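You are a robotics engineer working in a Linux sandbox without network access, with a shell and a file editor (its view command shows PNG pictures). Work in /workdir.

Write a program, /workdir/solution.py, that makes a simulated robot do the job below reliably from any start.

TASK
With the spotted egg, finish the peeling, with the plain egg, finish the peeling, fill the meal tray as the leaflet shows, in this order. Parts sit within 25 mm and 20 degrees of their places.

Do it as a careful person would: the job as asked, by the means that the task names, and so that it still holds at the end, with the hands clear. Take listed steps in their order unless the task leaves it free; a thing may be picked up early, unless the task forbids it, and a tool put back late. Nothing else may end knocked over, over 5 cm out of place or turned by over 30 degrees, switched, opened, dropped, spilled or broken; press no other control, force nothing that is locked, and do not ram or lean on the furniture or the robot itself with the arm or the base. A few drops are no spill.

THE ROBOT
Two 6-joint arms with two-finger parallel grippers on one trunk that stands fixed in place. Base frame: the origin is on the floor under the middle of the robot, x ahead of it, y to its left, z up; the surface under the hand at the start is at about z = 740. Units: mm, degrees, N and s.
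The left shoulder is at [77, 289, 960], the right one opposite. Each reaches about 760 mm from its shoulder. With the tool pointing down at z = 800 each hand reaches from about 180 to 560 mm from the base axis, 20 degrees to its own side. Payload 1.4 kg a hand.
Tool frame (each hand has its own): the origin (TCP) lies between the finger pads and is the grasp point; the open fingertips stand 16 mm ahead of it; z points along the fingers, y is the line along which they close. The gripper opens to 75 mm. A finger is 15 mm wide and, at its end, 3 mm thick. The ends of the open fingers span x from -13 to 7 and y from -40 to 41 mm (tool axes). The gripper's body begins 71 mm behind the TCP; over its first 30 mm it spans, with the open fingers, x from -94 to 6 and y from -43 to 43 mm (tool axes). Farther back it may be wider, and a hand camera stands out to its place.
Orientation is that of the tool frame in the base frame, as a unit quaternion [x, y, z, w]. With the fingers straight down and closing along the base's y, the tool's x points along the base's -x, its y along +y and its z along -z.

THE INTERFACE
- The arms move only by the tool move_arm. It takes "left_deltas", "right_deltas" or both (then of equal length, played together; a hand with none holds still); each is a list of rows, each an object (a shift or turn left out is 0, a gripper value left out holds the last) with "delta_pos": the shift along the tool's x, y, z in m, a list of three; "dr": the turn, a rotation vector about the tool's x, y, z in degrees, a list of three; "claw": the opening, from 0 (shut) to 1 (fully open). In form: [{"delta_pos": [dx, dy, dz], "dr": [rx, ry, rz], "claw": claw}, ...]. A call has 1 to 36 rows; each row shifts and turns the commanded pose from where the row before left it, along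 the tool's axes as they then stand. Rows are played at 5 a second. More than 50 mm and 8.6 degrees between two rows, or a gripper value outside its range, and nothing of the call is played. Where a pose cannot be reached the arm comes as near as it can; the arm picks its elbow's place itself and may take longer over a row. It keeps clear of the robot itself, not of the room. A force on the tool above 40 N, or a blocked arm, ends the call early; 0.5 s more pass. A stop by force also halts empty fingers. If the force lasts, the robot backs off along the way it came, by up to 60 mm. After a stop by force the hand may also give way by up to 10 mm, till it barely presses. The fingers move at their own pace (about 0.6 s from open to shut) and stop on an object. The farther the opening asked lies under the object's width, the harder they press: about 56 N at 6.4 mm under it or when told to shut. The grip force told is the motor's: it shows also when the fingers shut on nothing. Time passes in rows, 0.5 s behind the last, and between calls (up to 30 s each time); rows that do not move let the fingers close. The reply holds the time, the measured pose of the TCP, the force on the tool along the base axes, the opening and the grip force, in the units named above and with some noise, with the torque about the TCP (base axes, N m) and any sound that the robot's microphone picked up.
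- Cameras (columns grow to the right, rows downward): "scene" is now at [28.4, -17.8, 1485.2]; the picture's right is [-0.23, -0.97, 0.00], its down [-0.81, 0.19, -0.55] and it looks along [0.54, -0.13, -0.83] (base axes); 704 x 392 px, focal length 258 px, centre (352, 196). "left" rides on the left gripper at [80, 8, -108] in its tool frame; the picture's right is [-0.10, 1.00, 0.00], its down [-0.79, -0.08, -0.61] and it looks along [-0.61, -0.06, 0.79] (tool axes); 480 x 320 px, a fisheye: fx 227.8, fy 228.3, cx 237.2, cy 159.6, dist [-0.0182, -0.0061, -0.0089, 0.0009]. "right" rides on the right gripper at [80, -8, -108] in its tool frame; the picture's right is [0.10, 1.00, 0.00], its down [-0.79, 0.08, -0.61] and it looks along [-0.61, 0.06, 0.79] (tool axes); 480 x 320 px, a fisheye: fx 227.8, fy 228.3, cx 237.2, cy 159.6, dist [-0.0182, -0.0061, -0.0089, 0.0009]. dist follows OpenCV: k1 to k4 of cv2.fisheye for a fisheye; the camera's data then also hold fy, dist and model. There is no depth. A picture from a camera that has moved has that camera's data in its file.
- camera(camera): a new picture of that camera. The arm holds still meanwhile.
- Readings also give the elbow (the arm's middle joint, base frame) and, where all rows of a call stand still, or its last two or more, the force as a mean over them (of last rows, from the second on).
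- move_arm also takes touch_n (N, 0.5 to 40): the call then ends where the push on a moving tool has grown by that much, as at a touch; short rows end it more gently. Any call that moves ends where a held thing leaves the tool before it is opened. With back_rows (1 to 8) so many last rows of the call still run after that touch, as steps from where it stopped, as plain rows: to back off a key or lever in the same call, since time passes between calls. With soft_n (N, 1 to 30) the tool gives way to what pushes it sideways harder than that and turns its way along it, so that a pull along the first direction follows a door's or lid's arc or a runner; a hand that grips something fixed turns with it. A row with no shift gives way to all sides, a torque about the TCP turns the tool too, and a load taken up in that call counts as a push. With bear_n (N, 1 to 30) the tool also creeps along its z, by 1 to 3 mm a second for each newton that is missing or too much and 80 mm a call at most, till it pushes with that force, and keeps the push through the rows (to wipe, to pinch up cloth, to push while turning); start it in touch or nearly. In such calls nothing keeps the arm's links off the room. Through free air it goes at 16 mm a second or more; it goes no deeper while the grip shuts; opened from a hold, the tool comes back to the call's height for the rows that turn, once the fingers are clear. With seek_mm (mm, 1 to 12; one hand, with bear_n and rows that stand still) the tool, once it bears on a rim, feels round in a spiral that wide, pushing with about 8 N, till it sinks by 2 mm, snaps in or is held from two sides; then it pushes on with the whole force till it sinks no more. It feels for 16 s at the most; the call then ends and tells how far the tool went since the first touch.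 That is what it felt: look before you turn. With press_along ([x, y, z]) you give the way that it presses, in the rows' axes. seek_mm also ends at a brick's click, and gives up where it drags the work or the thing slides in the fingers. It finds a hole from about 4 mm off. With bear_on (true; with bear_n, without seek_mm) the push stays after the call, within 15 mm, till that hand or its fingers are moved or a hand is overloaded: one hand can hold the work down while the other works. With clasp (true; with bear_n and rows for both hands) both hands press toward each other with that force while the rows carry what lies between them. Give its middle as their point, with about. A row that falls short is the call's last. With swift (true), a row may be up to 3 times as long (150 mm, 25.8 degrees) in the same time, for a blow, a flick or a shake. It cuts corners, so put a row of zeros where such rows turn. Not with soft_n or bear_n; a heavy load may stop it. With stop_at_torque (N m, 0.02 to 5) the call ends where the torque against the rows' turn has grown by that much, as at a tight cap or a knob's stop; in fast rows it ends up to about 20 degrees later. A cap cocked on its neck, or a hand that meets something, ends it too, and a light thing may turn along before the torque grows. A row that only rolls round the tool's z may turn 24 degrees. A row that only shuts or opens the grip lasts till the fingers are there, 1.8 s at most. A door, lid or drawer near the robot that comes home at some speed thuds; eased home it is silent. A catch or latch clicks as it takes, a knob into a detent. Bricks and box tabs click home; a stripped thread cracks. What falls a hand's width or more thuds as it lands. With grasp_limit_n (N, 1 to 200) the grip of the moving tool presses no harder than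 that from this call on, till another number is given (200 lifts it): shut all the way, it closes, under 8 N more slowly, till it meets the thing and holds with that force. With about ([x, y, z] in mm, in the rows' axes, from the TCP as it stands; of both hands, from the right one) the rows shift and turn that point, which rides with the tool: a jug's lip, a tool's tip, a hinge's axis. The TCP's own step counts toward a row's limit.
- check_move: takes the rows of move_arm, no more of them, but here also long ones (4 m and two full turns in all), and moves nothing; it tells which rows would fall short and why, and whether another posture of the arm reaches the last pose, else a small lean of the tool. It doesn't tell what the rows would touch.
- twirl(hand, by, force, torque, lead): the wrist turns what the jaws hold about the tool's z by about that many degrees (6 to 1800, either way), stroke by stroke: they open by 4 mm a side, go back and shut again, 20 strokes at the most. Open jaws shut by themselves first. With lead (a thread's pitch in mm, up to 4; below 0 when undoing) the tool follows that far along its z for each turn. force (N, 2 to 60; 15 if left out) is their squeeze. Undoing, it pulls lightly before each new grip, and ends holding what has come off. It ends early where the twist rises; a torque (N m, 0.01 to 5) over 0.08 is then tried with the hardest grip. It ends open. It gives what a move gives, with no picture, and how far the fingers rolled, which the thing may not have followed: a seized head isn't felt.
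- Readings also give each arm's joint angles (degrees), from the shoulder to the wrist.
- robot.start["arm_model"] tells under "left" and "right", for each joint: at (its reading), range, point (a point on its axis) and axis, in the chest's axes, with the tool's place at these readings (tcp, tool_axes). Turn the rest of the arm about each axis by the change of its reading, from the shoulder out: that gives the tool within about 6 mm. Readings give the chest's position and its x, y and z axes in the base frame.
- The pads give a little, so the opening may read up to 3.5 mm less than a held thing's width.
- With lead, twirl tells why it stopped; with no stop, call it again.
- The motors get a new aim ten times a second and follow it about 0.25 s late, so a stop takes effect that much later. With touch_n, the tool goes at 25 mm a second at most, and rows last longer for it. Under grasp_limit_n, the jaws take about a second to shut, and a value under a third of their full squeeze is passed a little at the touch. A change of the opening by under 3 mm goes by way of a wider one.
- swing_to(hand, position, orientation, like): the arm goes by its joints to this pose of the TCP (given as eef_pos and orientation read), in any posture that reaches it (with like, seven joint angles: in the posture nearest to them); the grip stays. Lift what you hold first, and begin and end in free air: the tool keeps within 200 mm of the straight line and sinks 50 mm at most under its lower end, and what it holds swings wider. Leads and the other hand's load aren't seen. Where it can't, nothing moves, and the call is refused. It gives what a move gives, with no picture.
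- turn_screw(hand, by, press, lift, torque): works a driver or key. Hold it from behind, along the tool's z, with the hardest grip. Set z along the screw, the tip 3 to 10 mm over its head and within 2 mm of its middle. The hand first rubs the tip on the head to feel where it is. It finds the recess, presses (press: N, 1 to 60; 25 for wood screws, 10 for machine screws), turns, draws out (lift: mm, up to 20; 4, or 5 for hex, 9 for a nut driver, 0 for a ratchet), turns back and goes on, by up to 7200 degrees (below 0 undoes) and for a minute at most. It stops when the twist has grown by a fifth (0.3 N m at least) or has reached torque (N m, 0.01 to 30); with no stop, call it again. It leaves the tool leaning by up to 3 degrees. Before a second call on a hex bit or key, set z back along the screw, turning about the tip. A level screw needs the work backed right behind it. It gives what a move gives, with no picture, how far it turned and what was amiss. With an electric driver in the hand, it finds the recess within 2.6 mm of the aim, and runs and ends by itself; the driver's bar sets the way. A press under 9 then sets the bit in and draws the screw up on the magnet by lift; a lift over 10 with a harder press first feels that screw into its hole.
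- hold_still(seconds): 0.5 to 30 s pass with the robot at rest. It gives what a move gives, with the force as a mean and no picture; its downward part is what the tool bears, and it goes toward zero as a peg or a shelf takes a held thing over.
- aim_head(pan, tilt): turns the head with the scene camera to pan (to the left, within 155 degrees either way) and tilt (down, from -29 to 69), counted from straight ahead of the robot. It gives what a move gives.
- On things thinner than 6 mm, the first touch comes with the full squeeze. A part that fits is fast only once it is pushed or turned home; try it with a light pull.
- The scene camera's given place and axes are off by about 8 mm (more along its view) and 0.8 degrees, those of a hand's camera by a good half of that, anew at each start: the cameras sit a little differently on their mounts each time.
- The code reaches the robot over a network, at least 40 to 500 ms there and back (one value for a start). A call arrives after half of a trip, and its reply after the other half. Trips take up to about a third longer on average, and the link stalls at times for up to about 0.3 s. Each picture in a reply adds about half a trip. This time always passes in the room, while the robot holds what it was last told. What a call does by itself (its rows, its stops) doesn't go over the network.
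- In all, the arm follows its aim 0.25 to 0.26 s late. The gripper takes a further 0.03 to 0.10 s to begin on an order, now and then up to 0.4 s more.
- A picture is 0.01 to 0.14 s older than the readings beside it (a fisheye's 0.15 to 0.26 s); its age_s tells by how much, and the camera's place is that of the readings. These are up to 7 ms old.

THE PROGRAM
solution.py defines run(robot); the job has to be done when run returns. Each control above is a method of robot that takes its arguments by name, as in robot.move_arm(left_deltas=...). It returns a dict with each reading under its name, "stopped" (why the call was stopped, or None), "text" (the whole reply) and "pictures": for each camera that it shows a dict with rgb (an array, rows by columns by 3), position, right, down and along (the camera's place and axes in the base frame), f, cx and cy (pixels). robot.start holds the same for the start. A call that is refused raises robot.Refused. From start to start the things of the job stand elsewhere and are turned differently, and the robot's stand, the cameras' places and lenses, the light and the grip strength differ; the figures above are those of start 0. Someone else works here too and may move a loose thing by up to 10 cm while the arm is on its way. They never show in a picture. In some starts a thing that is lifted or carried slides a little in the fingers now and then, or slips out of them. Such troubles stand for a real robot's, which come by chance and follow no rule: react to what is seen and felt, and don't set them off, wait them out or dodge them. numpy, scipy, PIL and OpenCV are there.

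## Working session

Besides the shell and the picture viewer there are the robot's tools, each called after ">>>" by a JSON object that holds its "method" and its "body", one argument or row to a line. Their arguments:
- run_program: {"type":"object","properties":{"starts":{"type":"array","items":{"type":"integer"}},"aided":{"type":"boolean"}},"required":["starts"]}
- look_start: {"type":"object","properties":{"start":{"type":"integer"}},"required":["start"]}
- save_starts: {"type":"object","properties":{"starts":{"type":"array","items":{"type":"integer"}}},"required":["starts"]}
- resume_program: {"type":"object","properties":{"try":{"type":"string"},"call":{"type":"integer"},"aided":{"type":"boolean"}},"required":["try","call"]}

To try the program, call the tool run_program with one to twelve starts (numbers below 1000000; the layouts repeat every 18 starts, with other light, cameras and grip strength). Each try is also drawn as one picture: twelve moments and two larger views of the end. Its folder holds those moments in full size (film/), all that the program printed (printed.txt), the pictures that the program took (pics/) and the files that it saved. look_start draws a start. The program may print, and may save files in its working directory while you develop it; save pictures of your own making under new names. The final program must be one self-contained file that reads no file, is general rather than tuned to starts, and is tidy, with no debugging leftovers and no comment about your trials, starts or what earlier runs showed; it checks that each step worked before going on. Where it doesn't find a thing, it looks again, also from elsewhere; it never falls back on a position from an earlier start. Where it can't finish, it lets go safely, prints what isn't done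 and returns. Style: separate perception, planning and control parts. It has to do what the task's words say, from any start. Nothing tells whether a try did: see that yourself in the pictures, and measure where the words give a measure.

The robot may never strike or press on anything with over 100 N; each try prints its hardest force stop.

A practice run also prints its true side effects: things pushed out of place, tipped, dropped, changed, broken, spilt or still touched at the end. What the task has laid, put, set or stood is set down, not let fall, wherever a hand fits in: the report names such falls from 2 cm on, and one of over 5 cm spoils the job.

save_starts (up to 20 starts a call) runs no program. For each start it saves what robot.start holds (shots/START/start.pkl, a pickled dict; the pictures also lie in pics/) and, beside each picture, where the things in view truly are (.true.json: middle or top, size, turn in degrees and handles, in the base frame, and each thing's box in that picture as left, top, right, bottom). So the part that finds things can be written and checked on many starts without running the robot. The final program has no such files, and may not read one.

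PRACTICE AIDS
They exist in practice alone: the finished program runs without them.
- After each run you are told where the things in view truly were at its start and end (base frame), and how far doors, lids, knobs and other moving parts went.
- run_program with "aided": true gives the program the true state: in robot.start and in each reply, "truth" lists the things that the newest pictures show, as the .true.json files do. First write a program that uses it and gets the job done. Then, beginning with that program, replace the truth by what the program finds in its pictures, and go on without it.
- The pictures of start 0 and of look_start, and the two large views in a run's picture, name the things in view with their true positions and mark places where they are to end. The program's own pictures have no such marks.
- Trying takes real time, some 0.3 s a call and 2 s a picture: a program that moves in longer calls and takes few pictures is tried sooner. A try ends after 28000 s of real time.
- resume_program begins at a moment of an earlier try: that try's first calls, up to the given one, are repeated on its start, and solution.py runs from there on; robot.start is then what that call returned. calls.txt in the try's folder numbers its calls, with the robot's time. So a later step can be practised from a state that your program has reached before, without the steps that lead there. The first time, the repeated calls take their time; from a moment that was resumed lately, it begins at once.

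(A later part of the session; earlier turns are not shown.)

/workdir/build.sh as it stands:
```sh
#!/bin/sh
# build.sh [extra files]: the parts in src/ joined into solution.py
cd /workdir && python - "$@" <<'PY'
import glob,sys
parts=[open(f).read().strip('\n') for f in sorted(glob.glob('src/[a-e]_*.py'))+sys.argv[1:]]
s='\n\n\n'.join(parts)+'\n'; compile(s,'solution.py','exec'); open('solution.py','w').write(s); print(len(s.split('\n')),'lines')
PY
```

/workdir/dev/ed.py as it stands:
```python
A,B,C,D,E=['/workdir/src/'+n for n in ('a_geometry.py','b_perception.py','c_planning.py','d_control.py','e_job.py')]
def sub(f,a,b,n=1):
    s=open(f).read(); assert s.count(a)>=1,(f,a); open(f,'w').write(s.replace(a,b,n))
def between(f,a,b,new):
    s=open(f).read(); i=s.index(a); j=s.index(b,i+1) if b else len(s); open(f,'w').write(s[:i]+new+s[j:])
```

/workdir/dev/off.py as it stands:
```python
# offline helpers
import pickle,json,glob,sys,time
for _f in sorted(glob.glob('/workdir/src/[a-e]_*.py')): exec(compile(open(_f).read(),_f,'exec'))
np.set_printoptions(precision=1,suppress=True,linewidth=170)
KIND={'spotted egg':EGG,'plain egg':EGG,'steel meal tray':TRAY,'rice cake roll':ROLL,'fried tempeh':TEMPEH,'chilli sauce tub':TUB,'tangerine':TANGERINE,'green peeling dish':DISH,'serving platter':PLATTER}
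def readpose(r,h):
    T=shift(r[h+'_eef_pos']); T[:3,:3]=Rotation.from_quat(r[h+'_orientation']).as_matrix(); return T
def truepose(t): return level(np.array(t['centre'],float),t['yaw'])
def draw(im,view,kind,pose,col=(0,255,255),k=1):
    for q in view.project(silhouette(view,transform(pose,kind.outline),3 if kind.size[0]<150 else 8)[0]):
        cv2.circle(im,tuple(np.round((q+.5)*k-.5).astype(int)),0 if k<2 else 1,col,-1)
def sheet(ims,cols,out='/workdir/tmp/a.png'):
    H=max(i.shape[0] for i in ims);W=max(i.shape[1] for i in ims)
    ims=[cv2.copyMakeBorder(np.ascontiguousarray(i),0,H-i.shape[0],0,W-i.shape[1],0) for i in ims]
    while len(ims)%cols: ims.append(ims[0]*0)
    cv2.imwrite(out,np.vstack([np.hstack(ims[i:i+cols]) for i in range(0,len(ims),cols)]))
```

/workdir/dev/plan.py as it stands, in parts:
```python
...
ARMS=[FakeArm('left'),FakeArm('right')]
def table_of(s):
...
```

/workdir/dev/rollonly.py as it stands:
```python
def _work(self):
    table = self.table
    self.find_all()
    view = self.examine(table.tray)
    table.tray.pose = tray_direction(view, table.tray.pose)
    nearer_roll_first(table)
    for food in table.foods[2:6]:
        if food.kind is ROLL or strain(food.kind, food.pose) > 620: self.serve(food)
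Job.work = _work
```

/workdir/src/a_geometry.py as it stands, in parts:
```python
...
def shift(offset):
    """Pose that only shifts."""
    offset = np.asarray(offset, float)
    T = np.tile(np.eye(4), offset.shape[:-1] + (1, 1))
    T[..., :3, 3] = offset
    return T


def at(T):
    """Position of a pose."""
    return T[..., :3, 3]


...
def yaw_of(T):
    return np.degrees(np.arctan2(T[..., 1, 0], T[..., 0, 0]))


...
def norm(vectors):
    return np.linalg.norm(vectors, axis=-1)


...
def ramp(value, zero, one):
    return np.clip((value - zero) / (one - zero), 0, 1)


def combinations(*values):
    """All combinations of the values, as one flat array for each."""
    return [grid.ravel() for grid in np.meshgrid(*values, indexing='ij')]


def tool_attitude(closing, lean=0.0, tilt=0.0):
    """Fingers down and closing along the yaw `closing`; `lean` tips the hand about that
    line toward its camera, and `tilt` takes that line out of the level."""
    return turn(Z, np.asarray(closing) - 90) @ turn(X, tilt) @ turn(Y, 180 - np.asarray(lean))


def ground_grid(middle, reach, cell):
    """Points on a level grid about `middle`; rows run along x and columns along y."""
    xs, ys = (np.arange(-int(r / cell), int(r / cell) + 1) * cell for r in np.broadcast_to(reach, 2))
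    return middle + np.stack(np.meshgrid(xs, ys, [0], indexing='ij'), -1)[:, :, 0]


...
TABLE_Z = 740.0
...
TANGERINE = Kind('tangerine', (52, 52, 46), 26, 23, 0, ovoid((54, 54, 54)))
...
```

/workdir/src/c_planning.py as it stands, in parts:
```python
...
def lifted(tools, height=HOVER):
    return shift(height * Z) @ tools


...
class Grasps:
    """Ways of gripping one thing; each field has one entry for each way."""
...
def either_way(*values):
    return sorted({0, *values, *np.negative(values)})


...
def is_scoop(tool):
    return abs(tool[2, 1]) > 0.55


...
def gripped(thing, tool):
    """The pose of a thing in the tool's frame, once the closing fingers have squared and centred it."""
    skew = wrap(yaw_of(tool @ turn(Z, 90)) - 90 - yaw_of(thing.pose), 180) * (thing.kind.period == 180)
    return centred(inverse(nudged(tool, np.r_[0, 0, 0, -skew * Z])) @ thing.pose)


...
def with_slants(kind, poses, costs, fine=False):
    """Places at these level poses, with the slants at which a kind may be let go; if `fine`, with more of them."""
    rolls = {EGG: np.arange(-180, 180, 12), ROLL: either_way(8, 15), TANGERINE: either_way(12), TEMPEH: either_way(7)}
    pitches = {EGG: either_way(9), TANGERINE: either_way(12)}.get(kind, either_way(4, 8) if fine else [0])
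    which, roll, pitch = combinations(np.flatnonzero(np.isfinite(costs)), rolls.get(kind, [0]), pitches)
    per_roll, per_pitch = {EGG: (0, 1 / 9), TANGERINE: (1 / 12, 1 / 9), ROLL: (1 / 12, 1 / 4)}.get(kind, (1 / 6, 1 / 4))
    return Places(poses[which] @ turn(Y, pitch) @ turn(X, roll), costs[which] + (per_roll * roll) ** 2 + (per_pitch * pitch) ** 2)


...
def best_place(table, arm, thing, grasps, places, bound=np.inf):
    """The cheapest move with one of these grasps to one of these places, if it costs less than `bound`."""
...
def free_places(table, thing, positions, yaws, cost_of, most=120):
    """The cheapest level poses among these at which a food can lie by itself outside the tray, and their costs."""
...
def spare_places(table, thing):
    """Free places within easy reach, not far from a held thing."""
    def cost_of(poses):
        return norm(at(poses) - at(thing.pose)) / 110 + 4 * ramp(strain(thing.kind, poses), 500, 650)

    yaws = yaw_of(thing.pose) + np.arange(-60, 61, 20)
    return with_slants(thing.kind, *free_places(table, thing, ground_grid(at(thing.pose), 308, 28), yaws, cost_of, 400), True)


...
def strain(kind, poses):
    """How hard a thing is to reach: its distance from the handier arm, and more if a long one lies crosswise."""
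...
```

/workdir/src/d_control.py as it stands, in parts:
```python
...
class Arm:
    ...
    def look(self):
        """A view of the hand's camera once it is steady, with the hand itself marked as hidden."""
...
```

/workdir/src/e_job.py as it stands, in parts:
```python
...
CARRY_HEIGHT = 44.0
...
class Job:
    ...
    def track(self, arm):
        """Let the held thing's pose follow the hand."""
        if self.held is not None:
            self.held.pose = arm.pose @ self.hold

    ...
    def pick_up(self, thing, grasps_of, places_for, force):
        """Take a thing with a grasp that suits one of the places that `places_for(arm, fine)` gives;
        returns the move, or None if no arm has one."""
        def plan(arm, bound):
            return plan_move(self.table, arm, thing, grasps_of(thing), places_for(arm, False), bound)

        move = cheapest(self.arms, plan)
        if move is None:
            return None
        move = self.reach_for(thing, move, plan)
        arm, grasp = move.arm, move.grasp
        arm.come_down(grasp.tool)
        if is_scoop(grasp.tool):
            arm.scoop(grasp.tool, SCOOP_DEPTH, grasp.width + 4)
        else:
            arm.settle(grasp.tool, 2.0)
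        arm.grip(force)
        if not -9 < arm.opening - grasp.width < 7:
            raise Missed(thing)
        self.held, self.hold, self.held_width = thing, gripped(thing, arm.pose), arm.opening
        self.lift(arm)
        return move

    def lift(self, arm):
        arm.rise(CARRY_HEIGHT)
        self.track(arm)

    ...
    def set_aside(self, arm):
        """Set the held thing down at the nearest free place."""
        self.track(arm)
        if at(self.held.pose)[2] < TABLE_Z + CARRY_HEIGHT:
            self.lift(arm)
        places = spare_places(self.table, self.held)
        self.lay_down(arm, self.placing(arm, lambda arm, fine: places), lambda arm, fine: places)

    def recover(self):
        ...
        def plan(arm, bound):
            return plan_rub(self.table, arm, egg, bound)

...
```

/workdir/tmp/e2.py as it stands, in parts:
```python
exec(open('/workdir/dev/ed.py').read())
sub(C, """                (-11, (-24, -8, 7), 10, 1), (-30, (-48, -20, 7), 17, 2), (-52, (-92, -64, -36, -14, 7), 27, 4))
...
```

>>> {"method": "run_program", "body": {
  "starts": [89,53,35,71],
  "aided": true
}}

```text
start 89: the program ran to its end; ended at 197 s after 85 calls; force stops 0; side effects: mt roll1 is still touched; picture: runs/038_start89/film.png
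truly, at the start (base frame, mm): spotted egg middle [540.0, 270.0, 765.0], turned -16.0 degrees; plain egg middle [535.0, 188.0, 765.0], turned 9.0 degrees; steel meal tray middle [538.0, -50.0, 753.0], turned -94.0 degrees; rice cake roll middle [514.0, -480.0, 758.0], turned -177.0 degrees; rice cake roll middle [708.0, -41.0, 758.0], turned 82.0 degrees; fried tempeh middle [567.0, -274.0, 753.0], turned -171.0 degrees; chilli sauce tub middle [300.0, -237.0, 754.0], turned -7.0 degrees; tangerine middle [457.0, -305.0, 767.0], turned -90.0 degrees; green peeling dish middle [540.0, 230.0, 755.0], turned -90.0 degrees; serving platter middle [565.0, -325.0, 747.0], turned -90.0 degrees
truly, at the end (base frame, mm): spotted egg middle [540.0, 270.0, 765.0], turned -16.0 degrees; plain egg middle [535.0, 188.0, 765.0], turned 9.0 degrees; steel meal tray middle [515.0, -49.0, 753.0], turned -95.0 degrees; rice cake roll middle [499.0, 3.0, 762.0], turned -94.0 degrees; rice cake roll middle [597.0, -350.0, 802.0], turned 23.0 degrees; fried tempeh middle [567.0, -274.0, 753.0], turned -171.0 degrees; chilli sauce tub middle [300.0, -237.0, 754.0], turned -7.0 degrees; tangerine middle [457.0, -305.0, 767.0], turned -90.0 degrees; serving platter middle [565.0, -325.0, 747.0], turned -90.0 degrees; leaflet middle [849.0, 15.0, 873.0], turned -90.0 degrees; green peeling dish middle [540.0, 230.0, 755.0], turned -90.0 degrees
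Setback: no room to set the second roll down
Setback: no room to set the second roll down
Setback: no room to set the second roll down
Setback: no room to set the second roll down
Setback: no room to set the second roll down
Setback: no room to set the second roll down
Setback: no room to set the second roll down
Setback: no room to set the second roll down
Setback: no room to set the second roll down
Setback: no room to set the second roll down
Setback: no room to set the second roll down
Setback: no room to set the second roll down
Setback: no room to set the second roll down
Setback: no room to set the second roll down
Setback: no room to set the second roll down
r
                                  ~^^^^^^^^^
  File "solution.py", line 2470, in serve
    self.persist(step, lambda: is_served(table, food, 17, 15), 20)
    ~~~~~~~~~~~~^^^^^^^^^^^^^^^^^^^^^^^^^^^^^^^^^^^^^^^^^^^^^^^^^^
  File "solution.py", line 2342, in persist
    self.recover()
    ~~~~~~~~~~~~^^
  File "solution.py", line 2622, in _rec
    if _S['n'] > 14: raise RuntimeError('too many setbacks')
                     ^^^^^^^^^^^^^^^^^^^^^^^^^^^^^^^^^^^^^^^
RuntimeError: too many setbacks

start 53: the program ran to its end; ended at 195 s after 88 calls; force stops 0; side effects: mt roll1 is still touched; picture: runs/038_start53/film.png
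truly, at the start (base frame, mm): spotted egg middle [540.0, 270.0, 765.0], turned -16.0 degrees; plain egg middle [535.0, 188.0, 765.0], turned 9.0 degrees; steel meal tray middle [538.0, -50.0, 753.0], turned -94.0 degrees; rice cake roll middle [514.0, -480.0, 758.0], turned -177.0 degrees; rice cake roll middle [708.0, -41.0, 758.0], turned 82.0 degrees; fried tempeh middle [567.0, -274.0, 753.0], turned -171.0 degrees; chilli sauce tub middle [300.0, -237.0, 754.0], turned -7.0 degrees; tangerine middle [457.0, -305.0, 767.0], turned -90.0 degrees; green peeling dish middle [540.0, 230.0, 755.0], turned -90.0 degrees; serving platter middle [565.0, -325.0, 747.0], turned -90.0 degrees
truly, at the end (base frame, mm): spotted egg middle [540.0, 270.0, 765.0], turned -16.0 degrees; plain egg middle [535.0, 188.0, 765.0], turned 9.0 degrees; steel meal tray middle [511.0, -49.0, 753.0], turned -95.0 degrees; rice cake roll middle [493.0, 4.0, 762.0], turned -93.0 degrees; rice cake roll middle [599.0, -345.0, 804.0], turned 2.0 degrees; fried tempeh middle [567.0, -274.0, 753.0], turned -171.0 degrees; chilli sauce tub middle [300.0, -237.0, 754.0], turned -7.0 degrees; tangerine middle [457.0, -305.0, 767.0], turned -90.0 degrees; serving platter middle [565.0, -325.0, 747.0], turned -90.0 degrees; leaflet middle [849.0, 15.0, 873.0], turned -90.0 degrees; green peeling dish middle [540.0, 230.0, 755.0], turned -90.0 degrees
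Setback: no room to set the second roll down
Setback: no room to set the second roll down
Setback: no room to set the second roll down
Setback: no room to set the second roll down
Setback: no room to set the second roll down
Setback: no room to set the second roll down
Setback: no room to set the second roll down
Setback: no room to set the second roll down
Setback: no room to set the second roll down
Setback: no room to set the second roll down
Setback: no room to set the second roll down
Setback: no room to set the second roll down
Setback: no room to set the second roll down
Setback: no room to set the second roll down
Setback: no room to set the second roll down
r
                                  ~^^^^^^^^^
  File "solution.py", line 2470, in serve
    self.persist(step, lambda: is_served(table, food, 17, 15), 20)
    ~~~~~~~~~~~~^^^^^^^^^^^^^^^^^^^^^^^^^^^^^^^^^^^^^^^^^^^^^^^^^^
  File "solution.py", line 2342, in persist
    self.recover()
    ~~~~~~~~~~~~^^
  File "solution.py", line 2622, in _rec
    if _S['n'] > 14: raise RuntimeError('too many setbacks')
                     ^^^^^^^^^^^^^^^^^^^^^^^^^^^^^^^^^^^^^^^
RuntimeError: too many setbacks

start 35: the program ran to its end; ended at 194 s after 83 calls; force stops 0; side effects: mt roll1 is still touched; picture: runs/038_start35/film.png
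truly, at the start (base frame, mm): spotted egg middle [540.0, 270.0, 765.0], turned -16.0 degrees; plain egg middle [535.0, 188.0, 765.0], turned 9.0 degrees; steel meal tray middle [538.0, -50.0, 753.0], turned -94.0 degrees; rice cake roll middle [514.0, -480.0, 758.0], turned -177.0 degrees; rice cake roll middle [708.0, -41.0, 758.0], turned 82.0 degrees; fried tempeh middle [567.0, -274.0, 753.0], turned -171.0 degrees; chilli sauce tub middle [300.0, -237.0, 754.0], turned -7.0 degrees; tangerine middle [457.0, -305.0, 767.0], turned -90.0 degrees; green peeling dish middle [540.0, 230.0, 755.0], turned -90.0 degrees; serving platter middle [565.0, -325.0, 747.0], turned -90.0 degrees
truly, at the end (base frame, mm): spotted egg middle [540.0, 270.0, 765.0], turned -16.0 degrees; plain egg middle [535.0, 188.0, 765.0], turned 9.0 degrees; steel meal tray middle [513.0, -49.0, 753.0], turned -95.0 degrees; rice cake roll middle [494.0, 7.0, 762.0], turned -93.0 degrees; rice cake roll middle [598.0, -323.0, 800.0], turned 22.0 degrees; fried tempeh middle [567.0, -274.0, 753.0], turned -171.0 degrees; chilli sauce tub middle [300.0, -237.0, 754.0], turned -7.0 degrees; tangerine middle [457.0, -305.0, 767.0], turned -90.0 degrees; serving platter middle [565.0, -325.0, 747.0], turned -90.0 degrees; leaflet middle [850.0, 15.0, 873.0], turned -91.0 degrees; green peeling dish middle [540.0, 230.0, 755.0], turned -90.0 degrees
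Setback: no room to set the second roll down
Setback: no room to set the second roll down
Setback: no room to set the second roll down
Setback: no room to set the second roll down
Setback: no room to set the second roll down
Setback: no room to set the second roll down
Setback: no room to set the second roll down
Setback: no room to set the second roll down
Setback: no room to set the second roll down
Setback: no room to set the second roll down
Setback: no room to set the second roll down
Setback: no room to set the second roll down
Setback: no room to set the second roll down
Setback: no room to set the second roll down
Setback: no room to set the second roll down
r
                                  ~^^^^^^^^^
  File "solution.py", line 2470, in serve
    self.persist(step, lambda: is_served(table, food, 17, 15), 20)
    ~~~~~~~~~~~~^^^^^^^^^^^^^^^^^^^^^^^^^^^^^^^^^^^^^^^^^^^^^^^^^^
  File "solution.py", line 2342, in persist
    self.recover()
    ~~~~~~~~~~~~^^
  File "solution.py", line 2622, in _rec
    if _S['n'] > 14: raise RuntimeError('too many setbacks')
                     ^^^^^^^^^^^^^^^^^^^^^^^^^^^^^^^^^^^^^^^
RuntimeError: too many setbacks

start 71: the program ran to its end; ended at 183 s after 89 calls; force stops 0; side effects: mt roll1 is still touched; picture: runs/038_start71/film.png
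truly, at the start (base frame, mm): spotted egg middle [540.0, 270.0, 765.0], turned -16.0 degrees; plain egg middle [535.0, 188.0, 765.0], turned 9.0 degrees; steel meal tray middle [538.0, -49.0, 753.0], turned -94.0 degrees; rice cake roll middle [514.0, -480.0, 758.0], turned -177.0 degrees; rice cake roll middle [708.0, -40.0, 758.0], turned 82.0 degrees; fried tempeh middle [567.0, -274.0, 753.0], turned -171.0 degrees; chilli sauce tub middle [300.0, -236.0, 754.0], turned -7.0 degrees; tangerine middle [457.0, -305.0, 767.0], turned -90.0 degrees; green peeling dish middle [540.0, 230.0, 755.0], turned -90.0 degrees; serving platter middle [565.0, -325.0, 747.0], turned -90.0 degrees
truly, at the end (base frame, mm): spotted egg middle [540.0, 270.0, 765.0], turned -16.0 degrees; plain egg middle [535.0, 188.0, 765.0], turned 9.0 degrees; steel meal tray middle [511.0, -49.0, 753.0], turned -95.0 degrees; rice cake roll middle [491.0, 8.0, 762.0], turned -94.0 degrees; rice cake roll middle [669.0, -117.0, 794.0], turned 42.0 degrees; fried tempeh middle [567.0, -274.0, 753.0], turned -171.0 degrees; chilli sauce tub middle [300.0, -236.0, 754.0], turned -7.0 degrees; tangerine middle [457.0, -305.0, 767.0], turned -90.0 degrees; leaflet middle [849.0, 16.0, 873.0], turned -90.0 degrees; serving platter middle [565.0, -325.0, 747.0], turned -90.0 degrees; green peeling dish middle [540.0, 230.0, 755.0], turned -90.0 degrees
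Setback: no room to set the second roll down
Setback: no room to set the second roll down
Setback: no room to set the second roll down
Setback: no room to set the second roll down
Setback: no room to set the second roll down
Setback: no room to set the second roll down
Setback: no room to set the second roll down
Setback: no room to set the second roll down
Setback: no room to set the second roll down
Setback: no room to set the second roll down
Setback: no room to set the second roll down
Setback: no room to set the second roll down
Setback: no room to set the second roll down
Setback: no room to set the second roll down
Setback: no room to set the second roll down
r
                                  ~^^^^^^^^^
  File "solution.py", line 2470, in serve
    self.persist(step, lambda: is_served(table, food, 17, 15), 20)
    ~~~~~~~~~~~~^^^^^^^^^^^^^^^^^^^^^^^^^^^^^^^^^^^^^^^^^^^^^^^^^^
  File "solution.py", line 2342, in persist
    self.recover()
    ~~~~~~~~~~~~^^
  File "solution.py", line 2622, in _rec
    if _S['n'] > 14: raise RuntimeError('too many setbacks')
                     ^^^^^^^^^^^^^^^^^^^^^^^^^^^^^^^^^^^^^^^
RuntimeError: too many setbacks
```

```bash
cd /workdir; for s in 89 53 35 71; do echo == $s; grep -v "SETBACK no room" runs/038_start$s/trace.txt | sed -n '/SERVED first/,$p' | cut -c1-220; done
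```

```text
== 89
 33 t63 SERVED first roll [   2.8   -3.2 -178.9]
 33 t63 plan cpu0.1 None
 33 t63 plan cpu3.4 4.4 r[700, -24, 763](r697 c-122 l17 t0) -> r[480, -15, 766](r508 c55 l17 t0) gap9
 33 t63 relay cpu4.2 600
 33 t63 plan cpu0.1 None
 33 t63 plan cpu0.0 None
 36 t74 look#5 r[617, -71, 852](r601 c0 l39 t0) bias [ 9.   2.5 -2.6] by [2.4 0.5 0.8] tray(4,-8,0;3) seco(5,1,-0;2) cpu0.8
 36 t74 plan cpu0.2 None
 36 t74 plan cpu4.3 4.3 r[713, -36, 767](r704 c-117 l16 t0) -> r[475, -7, 770](r508 c53 l17 t0) gap9
 36 t74 relay cpu5.1 600
 36 t74 plan cpu0.1 None
 36 t74 plan cpu0.5 None
 36 t74 plan cpu1.9 1.9 r[464, -58, 768](r470 c-30 l12 t0) -> r[422, -58, 768](r435 c-33 l12 t0) gap0
 39 t88 look#6 r[466, -60, 817](r471 c-30 l12 t0) bias [-0.9  1.7 -3.5] by [-1.6 -0.3 -0.4] tray(0,-2,0;3) firs(-2,-3,-1;3) cpu0.5
 44 t99 drew [-42.   0.   0.] [1.4 1.4 2.7] [-33.1   0.3  -1.7]
 46 t100 look#7 r[425, -54, 817](r440 c-34 l13 t0) bias [-0.5  2.  -3.4] by [0.2 0.1 0. ] tray(-1,-2,0;4) cpu0.5
 46 t100 DRAWN tray True [514.3 -50.7 753. ] -91.31686880425858
 46 t100 plan cpu0.2 None
 46 t100 plan cpu3.9 4.0 l[713, -43, 767](r736 c111 l5 t0) -> l[447, 7, 771](r485 c-54 l4 t0) gap9
 46 t100 relay cpu4.9 600
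 46 t100 plan cpu0.1 None
 46 t100 plan cpu0.0 None
 49 t110 look#8 r[631, -71, 854](r615 c0 l39 t0) bias [ 7.9  2.2 -3.2] by [0.7 0.  0. ] seco(6,0,-0;2) cpu0.6
 49 t110 plan cpu0.2 None
 49 t110 plan cpu4.8 4.0 l[714, -43, 767](r738 c112 l5 t0) -> l[447, 7, 771](r485 c-54 l4 t0) gap9
 49 t110 relay cpu5.8 600
 49 t110 plan cpu0.1 None
 49 t110 plan cpu1.3 16.7 r[715, -51, 779](r700 c63 l43 t-42) -> r[598, -351, 775](r540 c29 l43 t-26) gap18
 52 t124 look#9 r[667, -44, 841](r658 c61 l43 t-42) bias [12.6  2.1 -2.3] by [ 1.6 -0.   0. ] seco(12,3,-0;1) cpu0.1
 57 t132 look#10 r[687, -45, 806](r677 c61 l38 t-46) bias [12.5  2.4 -2.5] by [-0.6  0.   0. ] seco(12,0,-0;2) cpu0.1
 59 t136 down r[716, -49, 781](r702 c62 l38 t-46) miss [-0.2  0.7  0.3  0.1  0.  -0. ]
 60 t138 rested r[729, -46, 780](r715 c60 l41 t-49) miss [12.4  4.3 -0.9  1.6 -3.2  0.3] aim [-12.4  -4.3 -28.9]
 64 t147 scooped r[731, -47, 772](r716 c60 l40 t-50) miss [14.2  2.7 -9.5  1.4 -4.1  0.1] aim [-14.2  -2.7 -31.9] 45.4
 66 t150 grip 30 r[730, -46, 768](r716 c60 l40 t-50) opening 35.1 force 26.5
 71 t161 look#11 r[592, -346, 815](r534 c31 l35 t-31) bias [10.2  1.1 -4. ] by [ 2.1  0.  -0. ] temp(-0,-5,0;3) held seco(-1,5,15;-0) same cpu1.0
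 85 t197 Traceback (most recent call last):
  File "solution.py", line 2627, in run
    try: _run0(_Robot(robot))
         ~~~~~^^^^^^^^^^^^^^^
  File "solution.py", line 2535, in run
    job.work()
    ~~~~~~~~^^
  File "solution.py", line 2644, in _work
    if food.kind is ROLL or strain(food.kind, food.pose) > 620: self.serve(food)
                                                                ~~~~~~~~~~^^^^^^
  File "solution.py", line 2563, in g
    t = _time.process_time(); r = f(*a, **k); after(r, _time.process_time() - t, *a, **k); return r
                                  ~^^^^^^^^^
  File "solution.py", line 2470, in serve
    self.persist(step, lambda: is_served(table, food, 17, 15), 20)
    ~~~~~~~~~~~~^^^^^^^^^^^^^^^^^^^^^^^^^^^^^^^^^^^^^^^^^^^^^^^^^^
  File "solution.py", line 2342, in persist
    self.recover()
    ~~~~~~~~~~~~^^
  File "solution.py", line 2622, in _rec
    if _S['n'] > 14: raise RuntimeError('too many setbacks')
                     ^^^^^^^^^^^^^^^^^^^^^^^^^^^^^^^^^^^^^^^
RuntimeError: too many setbacks

 85 t197 end pics 13 cpu 60
== 53
 36 t64 SERVED first roll [   0.6   -3.1 -179. ]
 36 t64 plan cpu0.1 None
 36 t64 plan cpu3.2 4.4 r[704, -10, 763](r706 c-123 l17 t0) -> r[479, -15, 766](r506 c55 l17 t0) gap9
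 36 t64 relay cpu4.0 600
 36 t64 plan cpu0.1 None
 36 t64 plan cpu0.0 None
 39 t74 look#6 r[620, -58, 854](r610 c0 l39 t0) bias [10.   2.4 -2.7] by [2.2 0.4 0.8] tray(5,-9,0;3) seco(8,2,-0;3) cpu0.8
 39 t74 plan cpu0.2 None
 39 t74 plan cpu4.2 4.3 r[717, -35, 767](r708 c-117 l16 t0) -> r[475, -7, 770](r508 c53 l17 t0) gap9
 39 t74 relay cpu5.0 600
 39 t74 plan cpu0.1 None
 39 t74 plan cpu0.5 None
 39 t74 plan cpu1.9 1.9 r[465, -59, 768](r471 c-30 l12 t0) -> r[423, -59, 768](r435 c-33 l12 t0) gap0
 42 t87 look#7 r[466, -61, 819](r471 c-30 l12 t0) bias [-0.2  1.5 -3.7] by [-2.  -0.3 -0.3] tray(-1,-2,0;3) firs(-3,-4,-1;4) cpu0.8
 47 t98 drew [-42.   0.   0.] [-1.5  0.4 -1.4] [-34.8   0.6  -4.8]
 49 t99 look#8 r[422, -53, 809](r438 c-34 l11 t0) bias [-0.1  1.6 -3.5] by [ 0.5 -0.2  0.1] tray(-1,-1,0;4) cpu2.1
 49 t99 DRAWN tray True [509.9 -49.8 753. ] -90.96760538930364
 49 t99 plan cpu0.2 None
 49 t99 plan cpu4.5 4.0 l[716, -41, 767](r739 c111 l5 t0) -> l[442, 8, 771](r481 c-53 l5 t0) gap9
 49 t99 relay cpu5.5 600
 49 t99 plan cpu0.1 None
 49 t99 plan cpu0.0 None
 52 t110 look#9 r[634, -71, 857](r617 c0 l39 t0) bias [ 9.8  2.  -3.2] by [ 1.3 -0.   0. ] seco(8,1,-0;3) cpu0.2
 52 t110 plan cpu0.3 None
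 52 t110 plan cpu4.6 4.0 l[716, -42, 767](r739 c112 l5 t0) -> l[442, 8, 771](r481 c-53 l4 t0) gap9
 52 t110 relay cpu5.3 600
 52 t110 plan cpu0.1 None
 52 t110 plan cpu1.4 16.9 r[713, -48, 781](r700 c63 l33 t-46) -> r[603, -343, 777](r544 c9 l33 t-31) gap18
 55 t123 look#10 r[654, -42, 834](r647 c61 l33 t-46) bias [12.3  2.5 -2.6] by [-0.3  0.  -0. ] seco(10,0,-0;2) cpu0.2
 59 t128 look#11 r[686, -46, 816](r675 c61 l33 t-47) bias [13.2  2.4 -2.6] by [ 0.6 -0.  -0. ] seco(11,0,-0;2) cpu0.1
 62 t133 down r[717, -47, 782](r704 c62 l33 t-47) miss [ 1.4  2.3  0.5  0.2 -0.3 -0.4]
 63 t135 rested r[727, -42, 782](r714 c60 l35 t-49) miss [11.1  6.8  0.3  1.6 -3.  -0.4] aim [-11.1  -6.8 -29.8]
 67 t146 scooped r[731, -43, 771](r718 c60 l36 t-51) miss [ 15.8   5.5 -10.9   1.6  -4.5  -0.1] aim [-15.8  -5.5 -30.6] 41.4
 69 t148 grip 30 r[730, -43, 769](r717 c60 l36 t-51) opening 34.9 force 27.3
 74 t159 look#12 r[600, -339, 818](r541 c10 l32 t-31) bias [ 8.6  1.7 -5.2] by [ 2.2  0.8 -0.5] plat(3,-4,0;3) temp(1,-3,0;3) held seco(3,6,16;2) same cpu0.3
 88 t195 Traceback (most recent call last):
  File "solution.py", line 2627, in run
    try: _run0(_Robot(robot))
         ~~~~~^^^^^^^^^^^^^^^
  File "solution.py", line 2535, in run
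    job.work()
    ~~~~~~~~^^
  File "solution.py", line 2644, in _work
    if food.kind is ROLL or strain(food.kind, food.pose) > 620: self.serve(food)
                                                                ~~~~~~~~~~^^^^^^
  File "solution.py", line 2563, in g
    t = _time.process_time(); r = f(*a, **k); after(r, _time.process_time() - t, *a, **k); return r
                                  ~^^^^^^^^^
  File "solution.py", line 2470, in serve
    self.persist(step, lambda: is_served(table, food, 17, 15), 20)
    ~~~~~~~~~~~~^^^^^^^^^^^^^^^^^^^^^^^^^^^^^^^^^^^^^^^^^^^^^^^^^^
  File "solution.py", line 2342, in persist
    self.recover()
    ~~~~~~~~~~~~^^
  File "solution.py", line 2622, in _rec
    if _S['n'] > 14: raise RuntimeError('too many setbacks')
                     ^^^^^^^^^^^^^^^^^^^^^^^^^^^^^^^^^^^^^^^
RuntimeError: too many setbacks

 88 t195 end pics 14 cpu 66
== 35
 31 t62 SERVED first roll [  -0.7   -0.4 -178.2]
 31 t62 plan cpu0.2 None
 31 t62 plan cpu4.8 4.3 r[687, -49, 767](r675 c57 l11 t-9) -> r[478, -2, 770](r513 c54 l11 t-9) gap9
 31 t62 relay cpu5.6 600
 31 t62 plan cpu0.1 None
 31 t62 plan cpu0.0 None
 34 t74 look#5 r[609, -77, 847](r592 c0 l39 t1) bias [ 7.8  2.4 -2.4] by [1.  0.6 1. ] tray(4,-9,0;3) seco(4,1,-0;2) firs(1,-9,-1;3) cpu1.0
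 34 t74 plan cpu0.2 None
 34 t74 plan cpu6.0 4.8 r[712, -44, 763](r700 c62 l17 t0) -> r[474, -7, 766](r506 c53 l17 t0) gap9
 34 t74 relay cpu6.8 600
 34 t74 plan cpu0.1 None
 34 t74 plan cpu0.5 None
 34 t74 plan cpu1.8 1.9 r[463, -59, 768](r469 c-30 l12 t0) -> r[421, -59, 768](r434 c-33 l12 t0) gap0
 37 t89 look#6 r[462, -59, 820](r468 c-30 l12 t0) bias [ 0.   1.8 -3.3] by [-0.4 -0.2 -0.3] tray(-1,-1,0;4) firs(-3,-3,-1;3) cpu0.5
 42 t101 drew [-42.   0.   0.] [-1.5  0.3 -0.6] [-33.4   2.   -1.9]
 44 t102 look#7 r[423, -50, 814](r441 c-35 l12 t0) bias [-0.2  1.9 -3.1] by [-0.3 -0.1  0. ] tray(-0,-2,0;4) cpu0.5
 44 t102 DRAWN tray True [512.9 -50.7 753. ] -91.074091169061
 44 t102 plan cpu0.2 None
 44 t102 plan cpu4.2 4.0 l[712, -42, 767](r736 c111 l5 t0) -> l[445, 7, 771](r484 c-53 l4 t0) gap9
 44 t102 relay cpu5.0 600
 44 t102 plan cpu0.1 None
 44 t102 plan cpu0.0 None
 47 t112 look#8 r[629, -73, 851](r613 c0 l39 t0) bias [ 8.8  2.1 -2.9] by [ 1.6  0.  -0. ] seco(8,1,-0;3) cpu0.7
 47 t112 plan cpu0.1 None
 47 t112 plan cpu3.8 4.0 l[716, -42, 767](r739 c112 l5 t0) -> l[445, 7, 771](r484 c-53 l4 t0) gap9
 47 t112 relay cpu4.6 600
 47 t112 plan cpu0.1 None
 47 t112 plan cpu1.3 16.8 r[717, -51, 779](r702 c63 l43 t-41) -> r[600, -324, 775](r540 c27 l43 t-27) gap18
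 50 t125 look#9 r[668, -46, 838](r658 c61 l43 t-41) bias [13.2  2.1 -2.1] by [ 2.2 -0.   0. ] seco(12,5,-0;2) cpu0.2
 54 t130 look#10 r[687, -42, 808](r678 c61 l37 t-47) bias [12.6  2.4 -2.2] by [-1.1 -0.  -0. ] seco(12,0,-0;2) cpu0.2
 57 t135 down r[716, -50, 782](r702 c62 l37 t-46) miss [-0.3 -0.2  1.1  0.   0.3  0. ]
 58 t137 rested r[727, -46, 782](r713 c60 l40 t-49) miss [10.2  4.1  0.9  1.5 -2.6  0.2] aim [-10.2  -4.1 -29.8]
 62 t146 scooped r[729, -45, 770](r716 c60 l41 t-50) miss [ 12.5   4.8 -11.1   1.5  -3.6   0.1] aim [-12.5  -4.8 -30.7] 42.8
 64 t148 grip 30 r[730, -46, 768](r716 c60 l40 t-50) opening 34.6 force 26.7
 69 t159 look#11 r[595, -320, 814](r535 c28 l36 t-31) bias [10.1  1.3 -3.8] by [ 2.1  0.  -0. ] temp(1,-5,0;3) held seco(-1,6,15;2) same cpu0.4
 83 t193 Traceback (most recent call last):
  File "solution.py", line 2627, in run
    try: _run0(_Robot(robot))
         ~~~~~^^^^^^^^^^^^^^^
  File "solution.py", line 2535, in run
    job.work()
    ~~~~~~~~^^
  File "solution.py", line 2644, in _work
    if food.kind is ROLL or strain(food.kind, food.pose) > 620: self.serve(food)
                                                                ~~~~~~~~~~^^^^^^
  File "solution.py", line 2563, in g
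    t = _time.process_time(); r = f(*a, **k); after(r, _time.process_time() - t, *a, **k); return r
                                  ~^^^^^^^^^
  File "solution.py", line 2470, in serve
    self.persist(step, lambda: is_served(table, food, 17, 15), 20)
    ~~~~~~~~~~~~^^^^^^^^^^^^^^^^^^^^^^^^^^^^^^^^^^^^^^^^^^^^^^^^^^
  File "solution.py", line 2342, in persist
    self.recover()
    ~~~~~~~~~~~~^^
  File "solution.py", line 2622, in _rec
    if _S['n'] > 14: raise RuntimeError('too many setbacks')
                     ^^^^^^^^^^^^^^^^^^^^^^^^^^^^^^^^^^^^^^^
RuntimeError: too many setbacks

 83 t193 end pics 13 cpu 62
== 71
 37 t64 SERVED first roll [  -2.1    1.3 -179.4]
 37 t64 plan cpu0.1 None
 37 t64 plan cpu4.7 4.6 r[731, -41, 767](r719 c59 l11 t-9) -> r[476, 1, 770](r513 c53 l11 t-10) gap9
 37 t64 relay cpu5.4 600
 37 t64 plan cpu0.1 None
 37 t64 plan cpu0.0 None
 40 t75 look#6 r[618, -81, 867](r599 c0 l39 t1) bias [ 8.9  2.5 -3.4] by [1.9 1.2 0.1] tray(3,-10,0;3) seco(4,1,-0;3) cpu0.6
 40 t75 plan cpu0.1 None
 40 t75 plan cpu5.9 5.0 r[712, -35, 763](r703 c-117 l17 t0) -> r[473, -7, 766](r506 c53 l17 t0) gap9
 40 t75 relay cpu6.9 600
 40 t75 plan cpu0.1 None
 40 t75 plan cpu0.5 None
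 40 t75 plan cpu1.9 1.9 r[463, -59, 768](r469 c-30 l12 t0) -> r[421, -59, 768](r433 c-33 l12 t0) gap0
 43 t89 look#7 r[463, -60, 818](r468 c-30 l12 t-1) bias [-1.   1.6 -4.5] by [-1.4 -0.9 -1.1] tray(-2,-2,0;4) firs(-5,-3,-1;3) cpu0.4
 48 t98 drew [-42.   0.   0.] [-0.7  0.9  0.4] [-34.    0.6  -2. ]
 50 t99 look#8 r[422, -51, 816](r439 c-35 l12 t0) bias [-0.2  1.5 -4.2] by [ 0.7 -0.2  0.1] tray(-2,-2,0;4) cpu2.4
 50 t99 DRAWN tray True [509.4 -50.7 753. ] -91.10601283039995
 50 t99 plan cpu0.2 None
 50 t99 plan cpu6.1 4.7 r[712, -36, 763](r703 c-117 l11 t0) -> r[442, 2, 767](r486 c50 l11 t0) gap9
 50 t99 relay cpu7.0 600
 50 t99 plan cpu0.1 None
 50 t99 plan cpu0.0 None
 53 t112 look#9 r[629, -71, 854](r613 c0 l40 t0) bias [ 9.1  1.7 -3.9] by [0.7 0.  0. ] seco(6,0,-0;4) cpu0.7
 53 t112 plan cpu0.1 None
 53 t112 plan cpu4.7 4.7 r[714, -43, 763](r702 c64 l11 t0) -> r[442, 2, 767](r486 c50 l11 t0) gap9
 53 t112 relay cpu5.5 600
 53 t112 plan cpu0.1 None
 53 t112 plan cpu2.0 16.6 r[715, -50, 779](r701 c64 l43 t-41) -> r[676, -120, 771](r641 c29 l43 t-27) gap18
 56 t126 look#10 r[665, -46, 836](r656 c62 l42 t-42) bias [11.9  1.8 -3.2] by [-0.8 -0.  -0. ] seco(11,1,-0;2) cpu0.1
 61 t131 look#11 r[689, -45, 810](r678 c61 l38 t-47) bias [12.1  2.1 -3.3] by [-0.5 -0.   0. ] seco(11,-0,-0;2) cpu0.2
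 63 t134 down r[716, -48, 781](r703 c62 l38 t-47) miss [ 0.3  1.5 -0.6  0.1 -0.1  0. ]
 64 t136 rested r[728, -43, 780](r715 c60 l40 t-50) miss [12.1  6.3 -1.   1.6 -3.3  0.2] aim [-12.1  -6.3 -29.6]
 68 t143 scooped r[730, -42, 768](r717 c60 l41 t-51) miss [ 13.8   6.9 -12.7   1.5  -4.3   0.5] aim [-13.8  -6.9 -30.9] 40.7
 70 t146 grip 30 r[730, -43, 767](r717 c61 l40 t-51) opening 34.7 force 26.9
 75 t154 look#12 r[668, -118, 805](r635 c29 l36 t-30) bias [ 8.2  3.3 -3.9] by [-0.8  1.2  0. ] tray(3,-10,0;3) held seco(-0,1,14;3) same cpu0.5
 89 t182 Traceback (most recent call last):
  File "solution.py", line 2627, in run
    try: _run0(_Robot(robot))
         ~~~~~^^^^^^^^^^^^^^^
  File "solution.py", line 2535, in run
    job.work()
    ~~~~~~~~^^
  File "solution.py", line 2644, in _work
    if food.kind is ROLL or strain(food.kind, food.pose) > 620: self.serve(food)
                                                                ~~~~~~~~~~^^^^^^
  File "solution.py", line 2563, in g
    t = _time.process_time(); r = f(*a, **k); after(r, _time.process_time() - t, *a, **k); return r
                                  ~^^^^^^^^^
  File "solution.py", line 2470, in serve
    self.persist(step, lambda: is_served(table, food, 17, 15), 20)
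    ~~~~~~~~~~~~^^^^^^^^^^^^^^^^^^^^^^^^^^^^^^^^^^^^^^^^^^^^^^^^^^
  File "solution.py", line 2342, in persist
    self.recover()
    ~~~~~~~~~~~~^^
  File "solution.py", line 2622, in _rec
    if _S['n'] > 14: raise RuntimeError('too many setbacks')
                     ^^^^^^^^^^^^^^^^^^^^^^^^^^^^^^^^^^^^^^^
RuntimeError: too many setbacks

 89 t182 end pics 14 cpu 68
```

```bash
cd /workdir; cat > tmp/e3.py <<'EOF'
exec(open('/workdir/dev/ed.py').read())
sub(E, """        self.held, self.hold, self.held_width = thing, gripped(thing, arm.pose), arm.opening
""", """        self.held, self.held_width = thing, arm.opening
        self.hold = gripped(thing, grasp.tool if is_scoop(grasp.tool) else arm.pose)
""")
sub(E, """        \"\"\"Set the held thing down at the nearest free place.\"\"\"
        self.track(arm)
        if at(self.held.pose)[2] < TABLE_Z + CARRY_HEIGHT:
            self.lift(arm)
        places = spare_places(self.table, self.held)
""", """        \"\"\"Set the held thing down at the nearest free place.\"\"\"
        self.track(arm)
        if at(self.held.pose)[2] < TABLE_Z + CARRY_HEIGHT:
            self.lift(arm)
        self.look(arm)
        places = spare_places(self.table, self.held)
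""")
sub(C, """    \"\"\"Free places within easy reach, not far from a held thing.\"\"\"
    def cost_of(poses):
        return norm(at(poses) - at(thing.pose)) / 110 + 4 * ramp(strain(thing.kind, poses), 500, 650)

    yaws = yaw_of(thing.pose) + np.arange(-60, 61, 20)
    return with_slants(thing.kind, *free_places(table, thing, ground_grid(at(thing.pose), 308, 28), yaws, cost_of, 400), True)
""", """    \"\"\"Free places within easy reach, not far from a held thing; also such a little higher, in case the fingertips stick out.\"\"\"
    def cost_of(poses):
        return norm(at(poses) - at(thing.pose)) / 110 + 4 * ramp(strain(thing.kind, poses), 500, 650)

    yaws = yaw_of(thing.pose) + np.arange(-60, 61, 20)
    poses, costs = free_places(table, thing, ground_grid(at(thing.pose), 308, 28), yaws, cost_of, 400)
    which, height = combinations(np.arange(len(costs)), [0, 7, 14])
    return with_slants(thing.kind, lifted(poses[which], height[:, None]), costs[which] + 2 * height, True)
""")
sub(C, "ROLL: either_way(8, 15), TANGERINE", "ROLL: either_way(8, 15, 24), TANGERINE")
EOF
python tmp/e3.py; ./build.sh dev/trace.py dev/rollonly.py; cat > tmp/t11.py <<'EOF'
exec(open('/workdir/dev/plan.py').read())
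tb=table_of(17)
for f in tb.foods[1:]:
    t=time.time(); p=spare_places(tb,f); print(f.name,len(p.cost),time.time()-t)
    a=ARMS[1]; T=shift(at(f.pose))@tool_attitude(yaw_of(f.pose)+90,10)@shift([0,0,8.]); t=time.time()
    m=best_place(tb,a,f,Grasps(T[None],np.array([40.]),np.array([2.]),np.zeros(1)),p); print(m and (m.cost,at(m.place)),time.time()-t)
EOF
python tmp/t11.py
```

```text
2650 lines
plain egg 108000 0.6613326072692871
(np.float64(18.01541362840127), array([367.8, 105.2, 761.1])) 1.1106922626495361
first roll 42000 0.5024092197418213
(np.float64(20.037928262997106), array([ 373.4, -509.2,  756.6])) 1.0385675430297852
second roll 42000 0.3900420665740967
(np.float64(22.732982593420903), array([400.2,  72.4, 756.6])) 0.5306265354156494
tempeh 18000 0.4418518543243408
(np.float64(36.59579048756036), array([ 342.7, -330.8,  755.5])) 0.8835029602050781
tub 6000 0.44257402420043945
(np.float64(30.15589594933727), array([ 300.8, -235.9,  760.6])) 1.2202024459838867
tangerine 10800 0.5310697555541992
(np.float64(16.056218040420234), array([ 485. , -334.4,  766.1])) 1.0687189102172852
```

>>> {"method": "run_program", "body": {
  "starts": [89,53,107,125],
  "aided": true
}}

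```text
start 89: the program ran to its end; ended at 255 s after 118 calls; force stops 0; side effects: none; picture: runs/039_start89/film.png
truly, at the start (base frame, mm): spotted egg middle [540.0, 270.0, 765.0], turned -16.0 degrees; plain egg middle [535.0, 188.0, 765.0], turned 9.0 degrees; steel meal tray middle [538.0, -50.0, 753.0], turned -94.0 degrees; rice cake roll middle [514.0, -480.0, 758.0], turned -177.0 degrees; rice cake roll middle [708.0, -41.0, 758.0], turned 82.0 degrees; fried tempeh middle [567.0, -274.0, 753.0], turned -171.0 degrees; chilli sauce tub middle [300.0, -237.0, 754.0], turned -7.0 degrees; tangerine middle [457.0, -305.0, 767.0], turned -90.0 degrees; green peeling dish middle [540.0, 230.0, 755.0], turned -90.0 degrees; serving platter middle [565.0, -325.0, 747.0], turned -90.0 degrees
truly, at the end (base frame, mm): spotted egg middle [540.0, 270.0, 765.0], turned -16.0 degrees; plain egg middle [535.0, 188.0, 765.0], turned 9.0 degrees; steel meal tray middle [496.0, -70.0, 753.0], turned -104.0 degrees; rice cake roll middle [486.0, -14.0, 762.0], turned -103.0 degrees; rice cake roll middle [444.0, -1.0, 762.0], turned 76.0 degrees; fried tempeh middle [538.0, -311.0, 753.0], turned 174.0 degrees; chilli sauce tub middle [300.0, -237.0, 754.0], turned -7.0 degrees; tangerine middle [453.0, -317.0, 767.0], turned -92.0 degrees; serving platter middle [560.0, -340.0, 747.0], turned -91.0 degrees; green peeling dish middle [540.0, 230.0, 755.0], turned -90.0 degrees
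Not done: the spotted egg is not peeled; the plain egg is not peeled; the spotted egg is not in its place; the plain egg is not in its place; the tempeh is not in its place; the tub is not in its place; the tangerine is not in its place.

start 53: the program ran to its end; ended at 234 s after 114 calls; force stops 0; side effects: none; picture: runs/039_start53/film.png
truly, at the start (base frame, mm): spotted egg middle [540.0, 270.0, 765.0], turned -16.0 degrees; plain egg middle [535.0, 188.0, 765.0], turned 9.0 degrees; steel meal tray middle [538.0, -50.0, 753.0], turned -94.0 degrees; rice cake roll middle [514.0, -480.0, 758.0], turned -177.0 degrees; rice cake roll middle [708.0, -41.0, 758.0], turned 82.0 degrees; fried tempeh middle [567.0, -274.0, 753.0], turned -171.0 degrees; chilli sauce tub middle [300.0, -237.0, 754.0], turned -7.0 degrees; tangerine middle [457.0, -305.0, 767.0], turned -90.0 degrees; green peeling dish middle [540.0, 230.0, 755.0], turned -90.0 degrees; serving platter middle [565.0, -325.0, 747.0], turned -90.0 degrees
truly, at the end (base frame, mm): spotted egg middle [540.0, 270.0, 765.0], turned -16.0 degrees; plain egg middle [535.0, 188.0, 765.0], turned 9.0 degrees; steel meal tray middle [510.0, -48.0, 753.0], turned -95.0 degrees; rice cake roll middle [490.0, 6.0, 762.0], turned -93.0 degrees; rice cake roll middle [442.0, 12.0, 762.0], turned 86.0 degrees; fried tempeh middle [567.0, -274.0, 753.0], turned -171.0 degrees; chilli sauce tub middle [300.0, -237.0, 754.0], turned -7.0 degrees; tangerine middle [457.0, -305.0, 767.0], turned -90.0 degrees; serving platter middle [565.0, -325.0, 747.0], turned -90.0 degrees; green peeling dish middle [540.0, 230.0, 755.0], turned -90.0 degrees
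Not done: the spotted egg is not peeled; the plain egg is not peeled; the spotted egg is not in its place; the plain egg is not in its place; the tempeh is not in its place; the tub is not in its place; the tangerine is not in its place.

start 107: the program ran to its end; ended at 562 s after 232 calls; force stops 0; side effects: none; picture: runs/039_start107/film.png
truly, at the start (base frame, mm): spotted egg middle [540.0, 270.0, 765.0], turned -16.0 degrees; plain egg middle [535.0, 188.0, 765.0], turned 9.0 degrees; steel meal tray middle [538.0, -50.0, 753.0], turned -94.0 degrees; rice cake roll middle [514.0, -480.0, 758.0], turned -177.0 degrees; rice cake roll middle [708.0, -41.0, 758.0], turned 82.0 degrees; fried tempeh middle [567.0, -274.0, 753.0], turned -171.0 degrees; chilli sauce tub middle [300.0, -237.0, 754.0], turned -7.0 degrees; tangerine middle [457.0, -305.0, 767.0], turned -90.0 degrees; green peeling dish middle [540.0, 230.0, 755.0], turned -90.0 degrees; serving platter middle [565.0, -325.0, 747.0], turned -90.0 degrees
truly, at the end (base frame, mm): spotted egg middle [540.0, 270.0, 765.0], turned -16.0 degrees; plain egg middle [535.0, 188.0, 765.0], turned 9.0 degrees; steel meal tray middle [509.0, -49.0, 753.0], turned -94.0 degrees; rice cake roll middle [439.0, 16.0, 762.0], turned -95.0 degrees; rice cake roll middle [484.0, 22.0, 762.0], turned 91.0 degrees; fried tempeh middle [567.0, -274.0, 753.0], turned -171.0 degrees; chilli sauce tub middle [300.0, -237.0, 754.0], turned -7.0 degrees; tangerine middle [457.0, -305.0, 767.0], turned -90.0 degrees; serving platter middle [565.0, -325.0, 747.0], turned -90.0 degrees; green peeling dish middle [540.0, 230.0, 755.0], turned -90.0 degrees
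Setback: the right arm stopped: stopped in row 7 (right hand): the held thing left the tool; the commanded pose is now the measured one
Setback: no way to get at the second roll
Setback: the tray leaves no way to go on
Setback: the second roll leaves no way to go on
Not done: the spotted egg is not peeled; the plain egg is not peeled; the spotted egg is not in its place; the plain egg is not in its place; the first roll is not in its place; the second roll is not in its place; the tempeh is not in its place; the tub is not in its place; the tangerine is not in its place.

start 125: the program ran to its end; ended at 202 s after 102 calls; force stops 0; side effects: none; picture: runs/039_start125/film.png
truly, at the start (base frame, mm): spotted egg middle [540.0, 270.0, 765.0], turned -16.0 degrees; plain egg middle [535.0, 188.0, 765.0], turned 9.0 degrees; steel meal tray middle [538.0, -50.0, 753.0], turned -94.0 degrees; rice cake roll middle [514.0, -480.0, 758.0], turned -177.0 degrees; rice cake roll middle [708.0, -41.0, 758.0], turned 82.0 degrees; fried tempeh middle [567.0, -274.0, 753.0], turned -171.0 degrees; chilli sauce tub middle [300.0, -237.0, 754.0], turned -7.0 degrees; tangerine middle [457.0, -305.0, 767.0], turned -90.0 degrees; green peeling dish middle [540.0, 230.0, 755.0], turned -90.0 degrees; serving platter middle [565.0, -325.0, 747.0], turned -90.0 degrees
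truly, at the end (base frame, mm): spotted egg middle [540.0, 270.0, 765.0], turned -16.0 degrees; plain egg middle [535.0, 188.0, 765.0], turned 9.0 degrees; steel meal tray middle [511.0, -48.0, 753.0], turned -94.0 degrees; rice cake roll middle [496.0, 4.0, 762.0], turned -87.0 degrees; rice cake roll middle [445.0, 12.0, 762.0], turned 86.0 degrees; fried tempeh middle [567.0, -274.0, 753.0], turned -171.0 degrees; chilli sauce tub middle [300.0, -237.0, 754.0], turned -7.0 degrees; tangerine middle [457.0, -305.0, 767.0], turned -90.0 degrees; serving platter middle [565.0, -325.0, 747.0], turned -90.0 degrees; green peeling dish middle [540.0, 230.0, 755.0], turned -90.0 degrees
Not done: the spotted egg is not peeled; the plain egg is not peeled; the spotted egg is not in its place; the plain egg is not in its place; the tempeh is not in its place; the tub is not in its place; the tangerine is not in its place.
```

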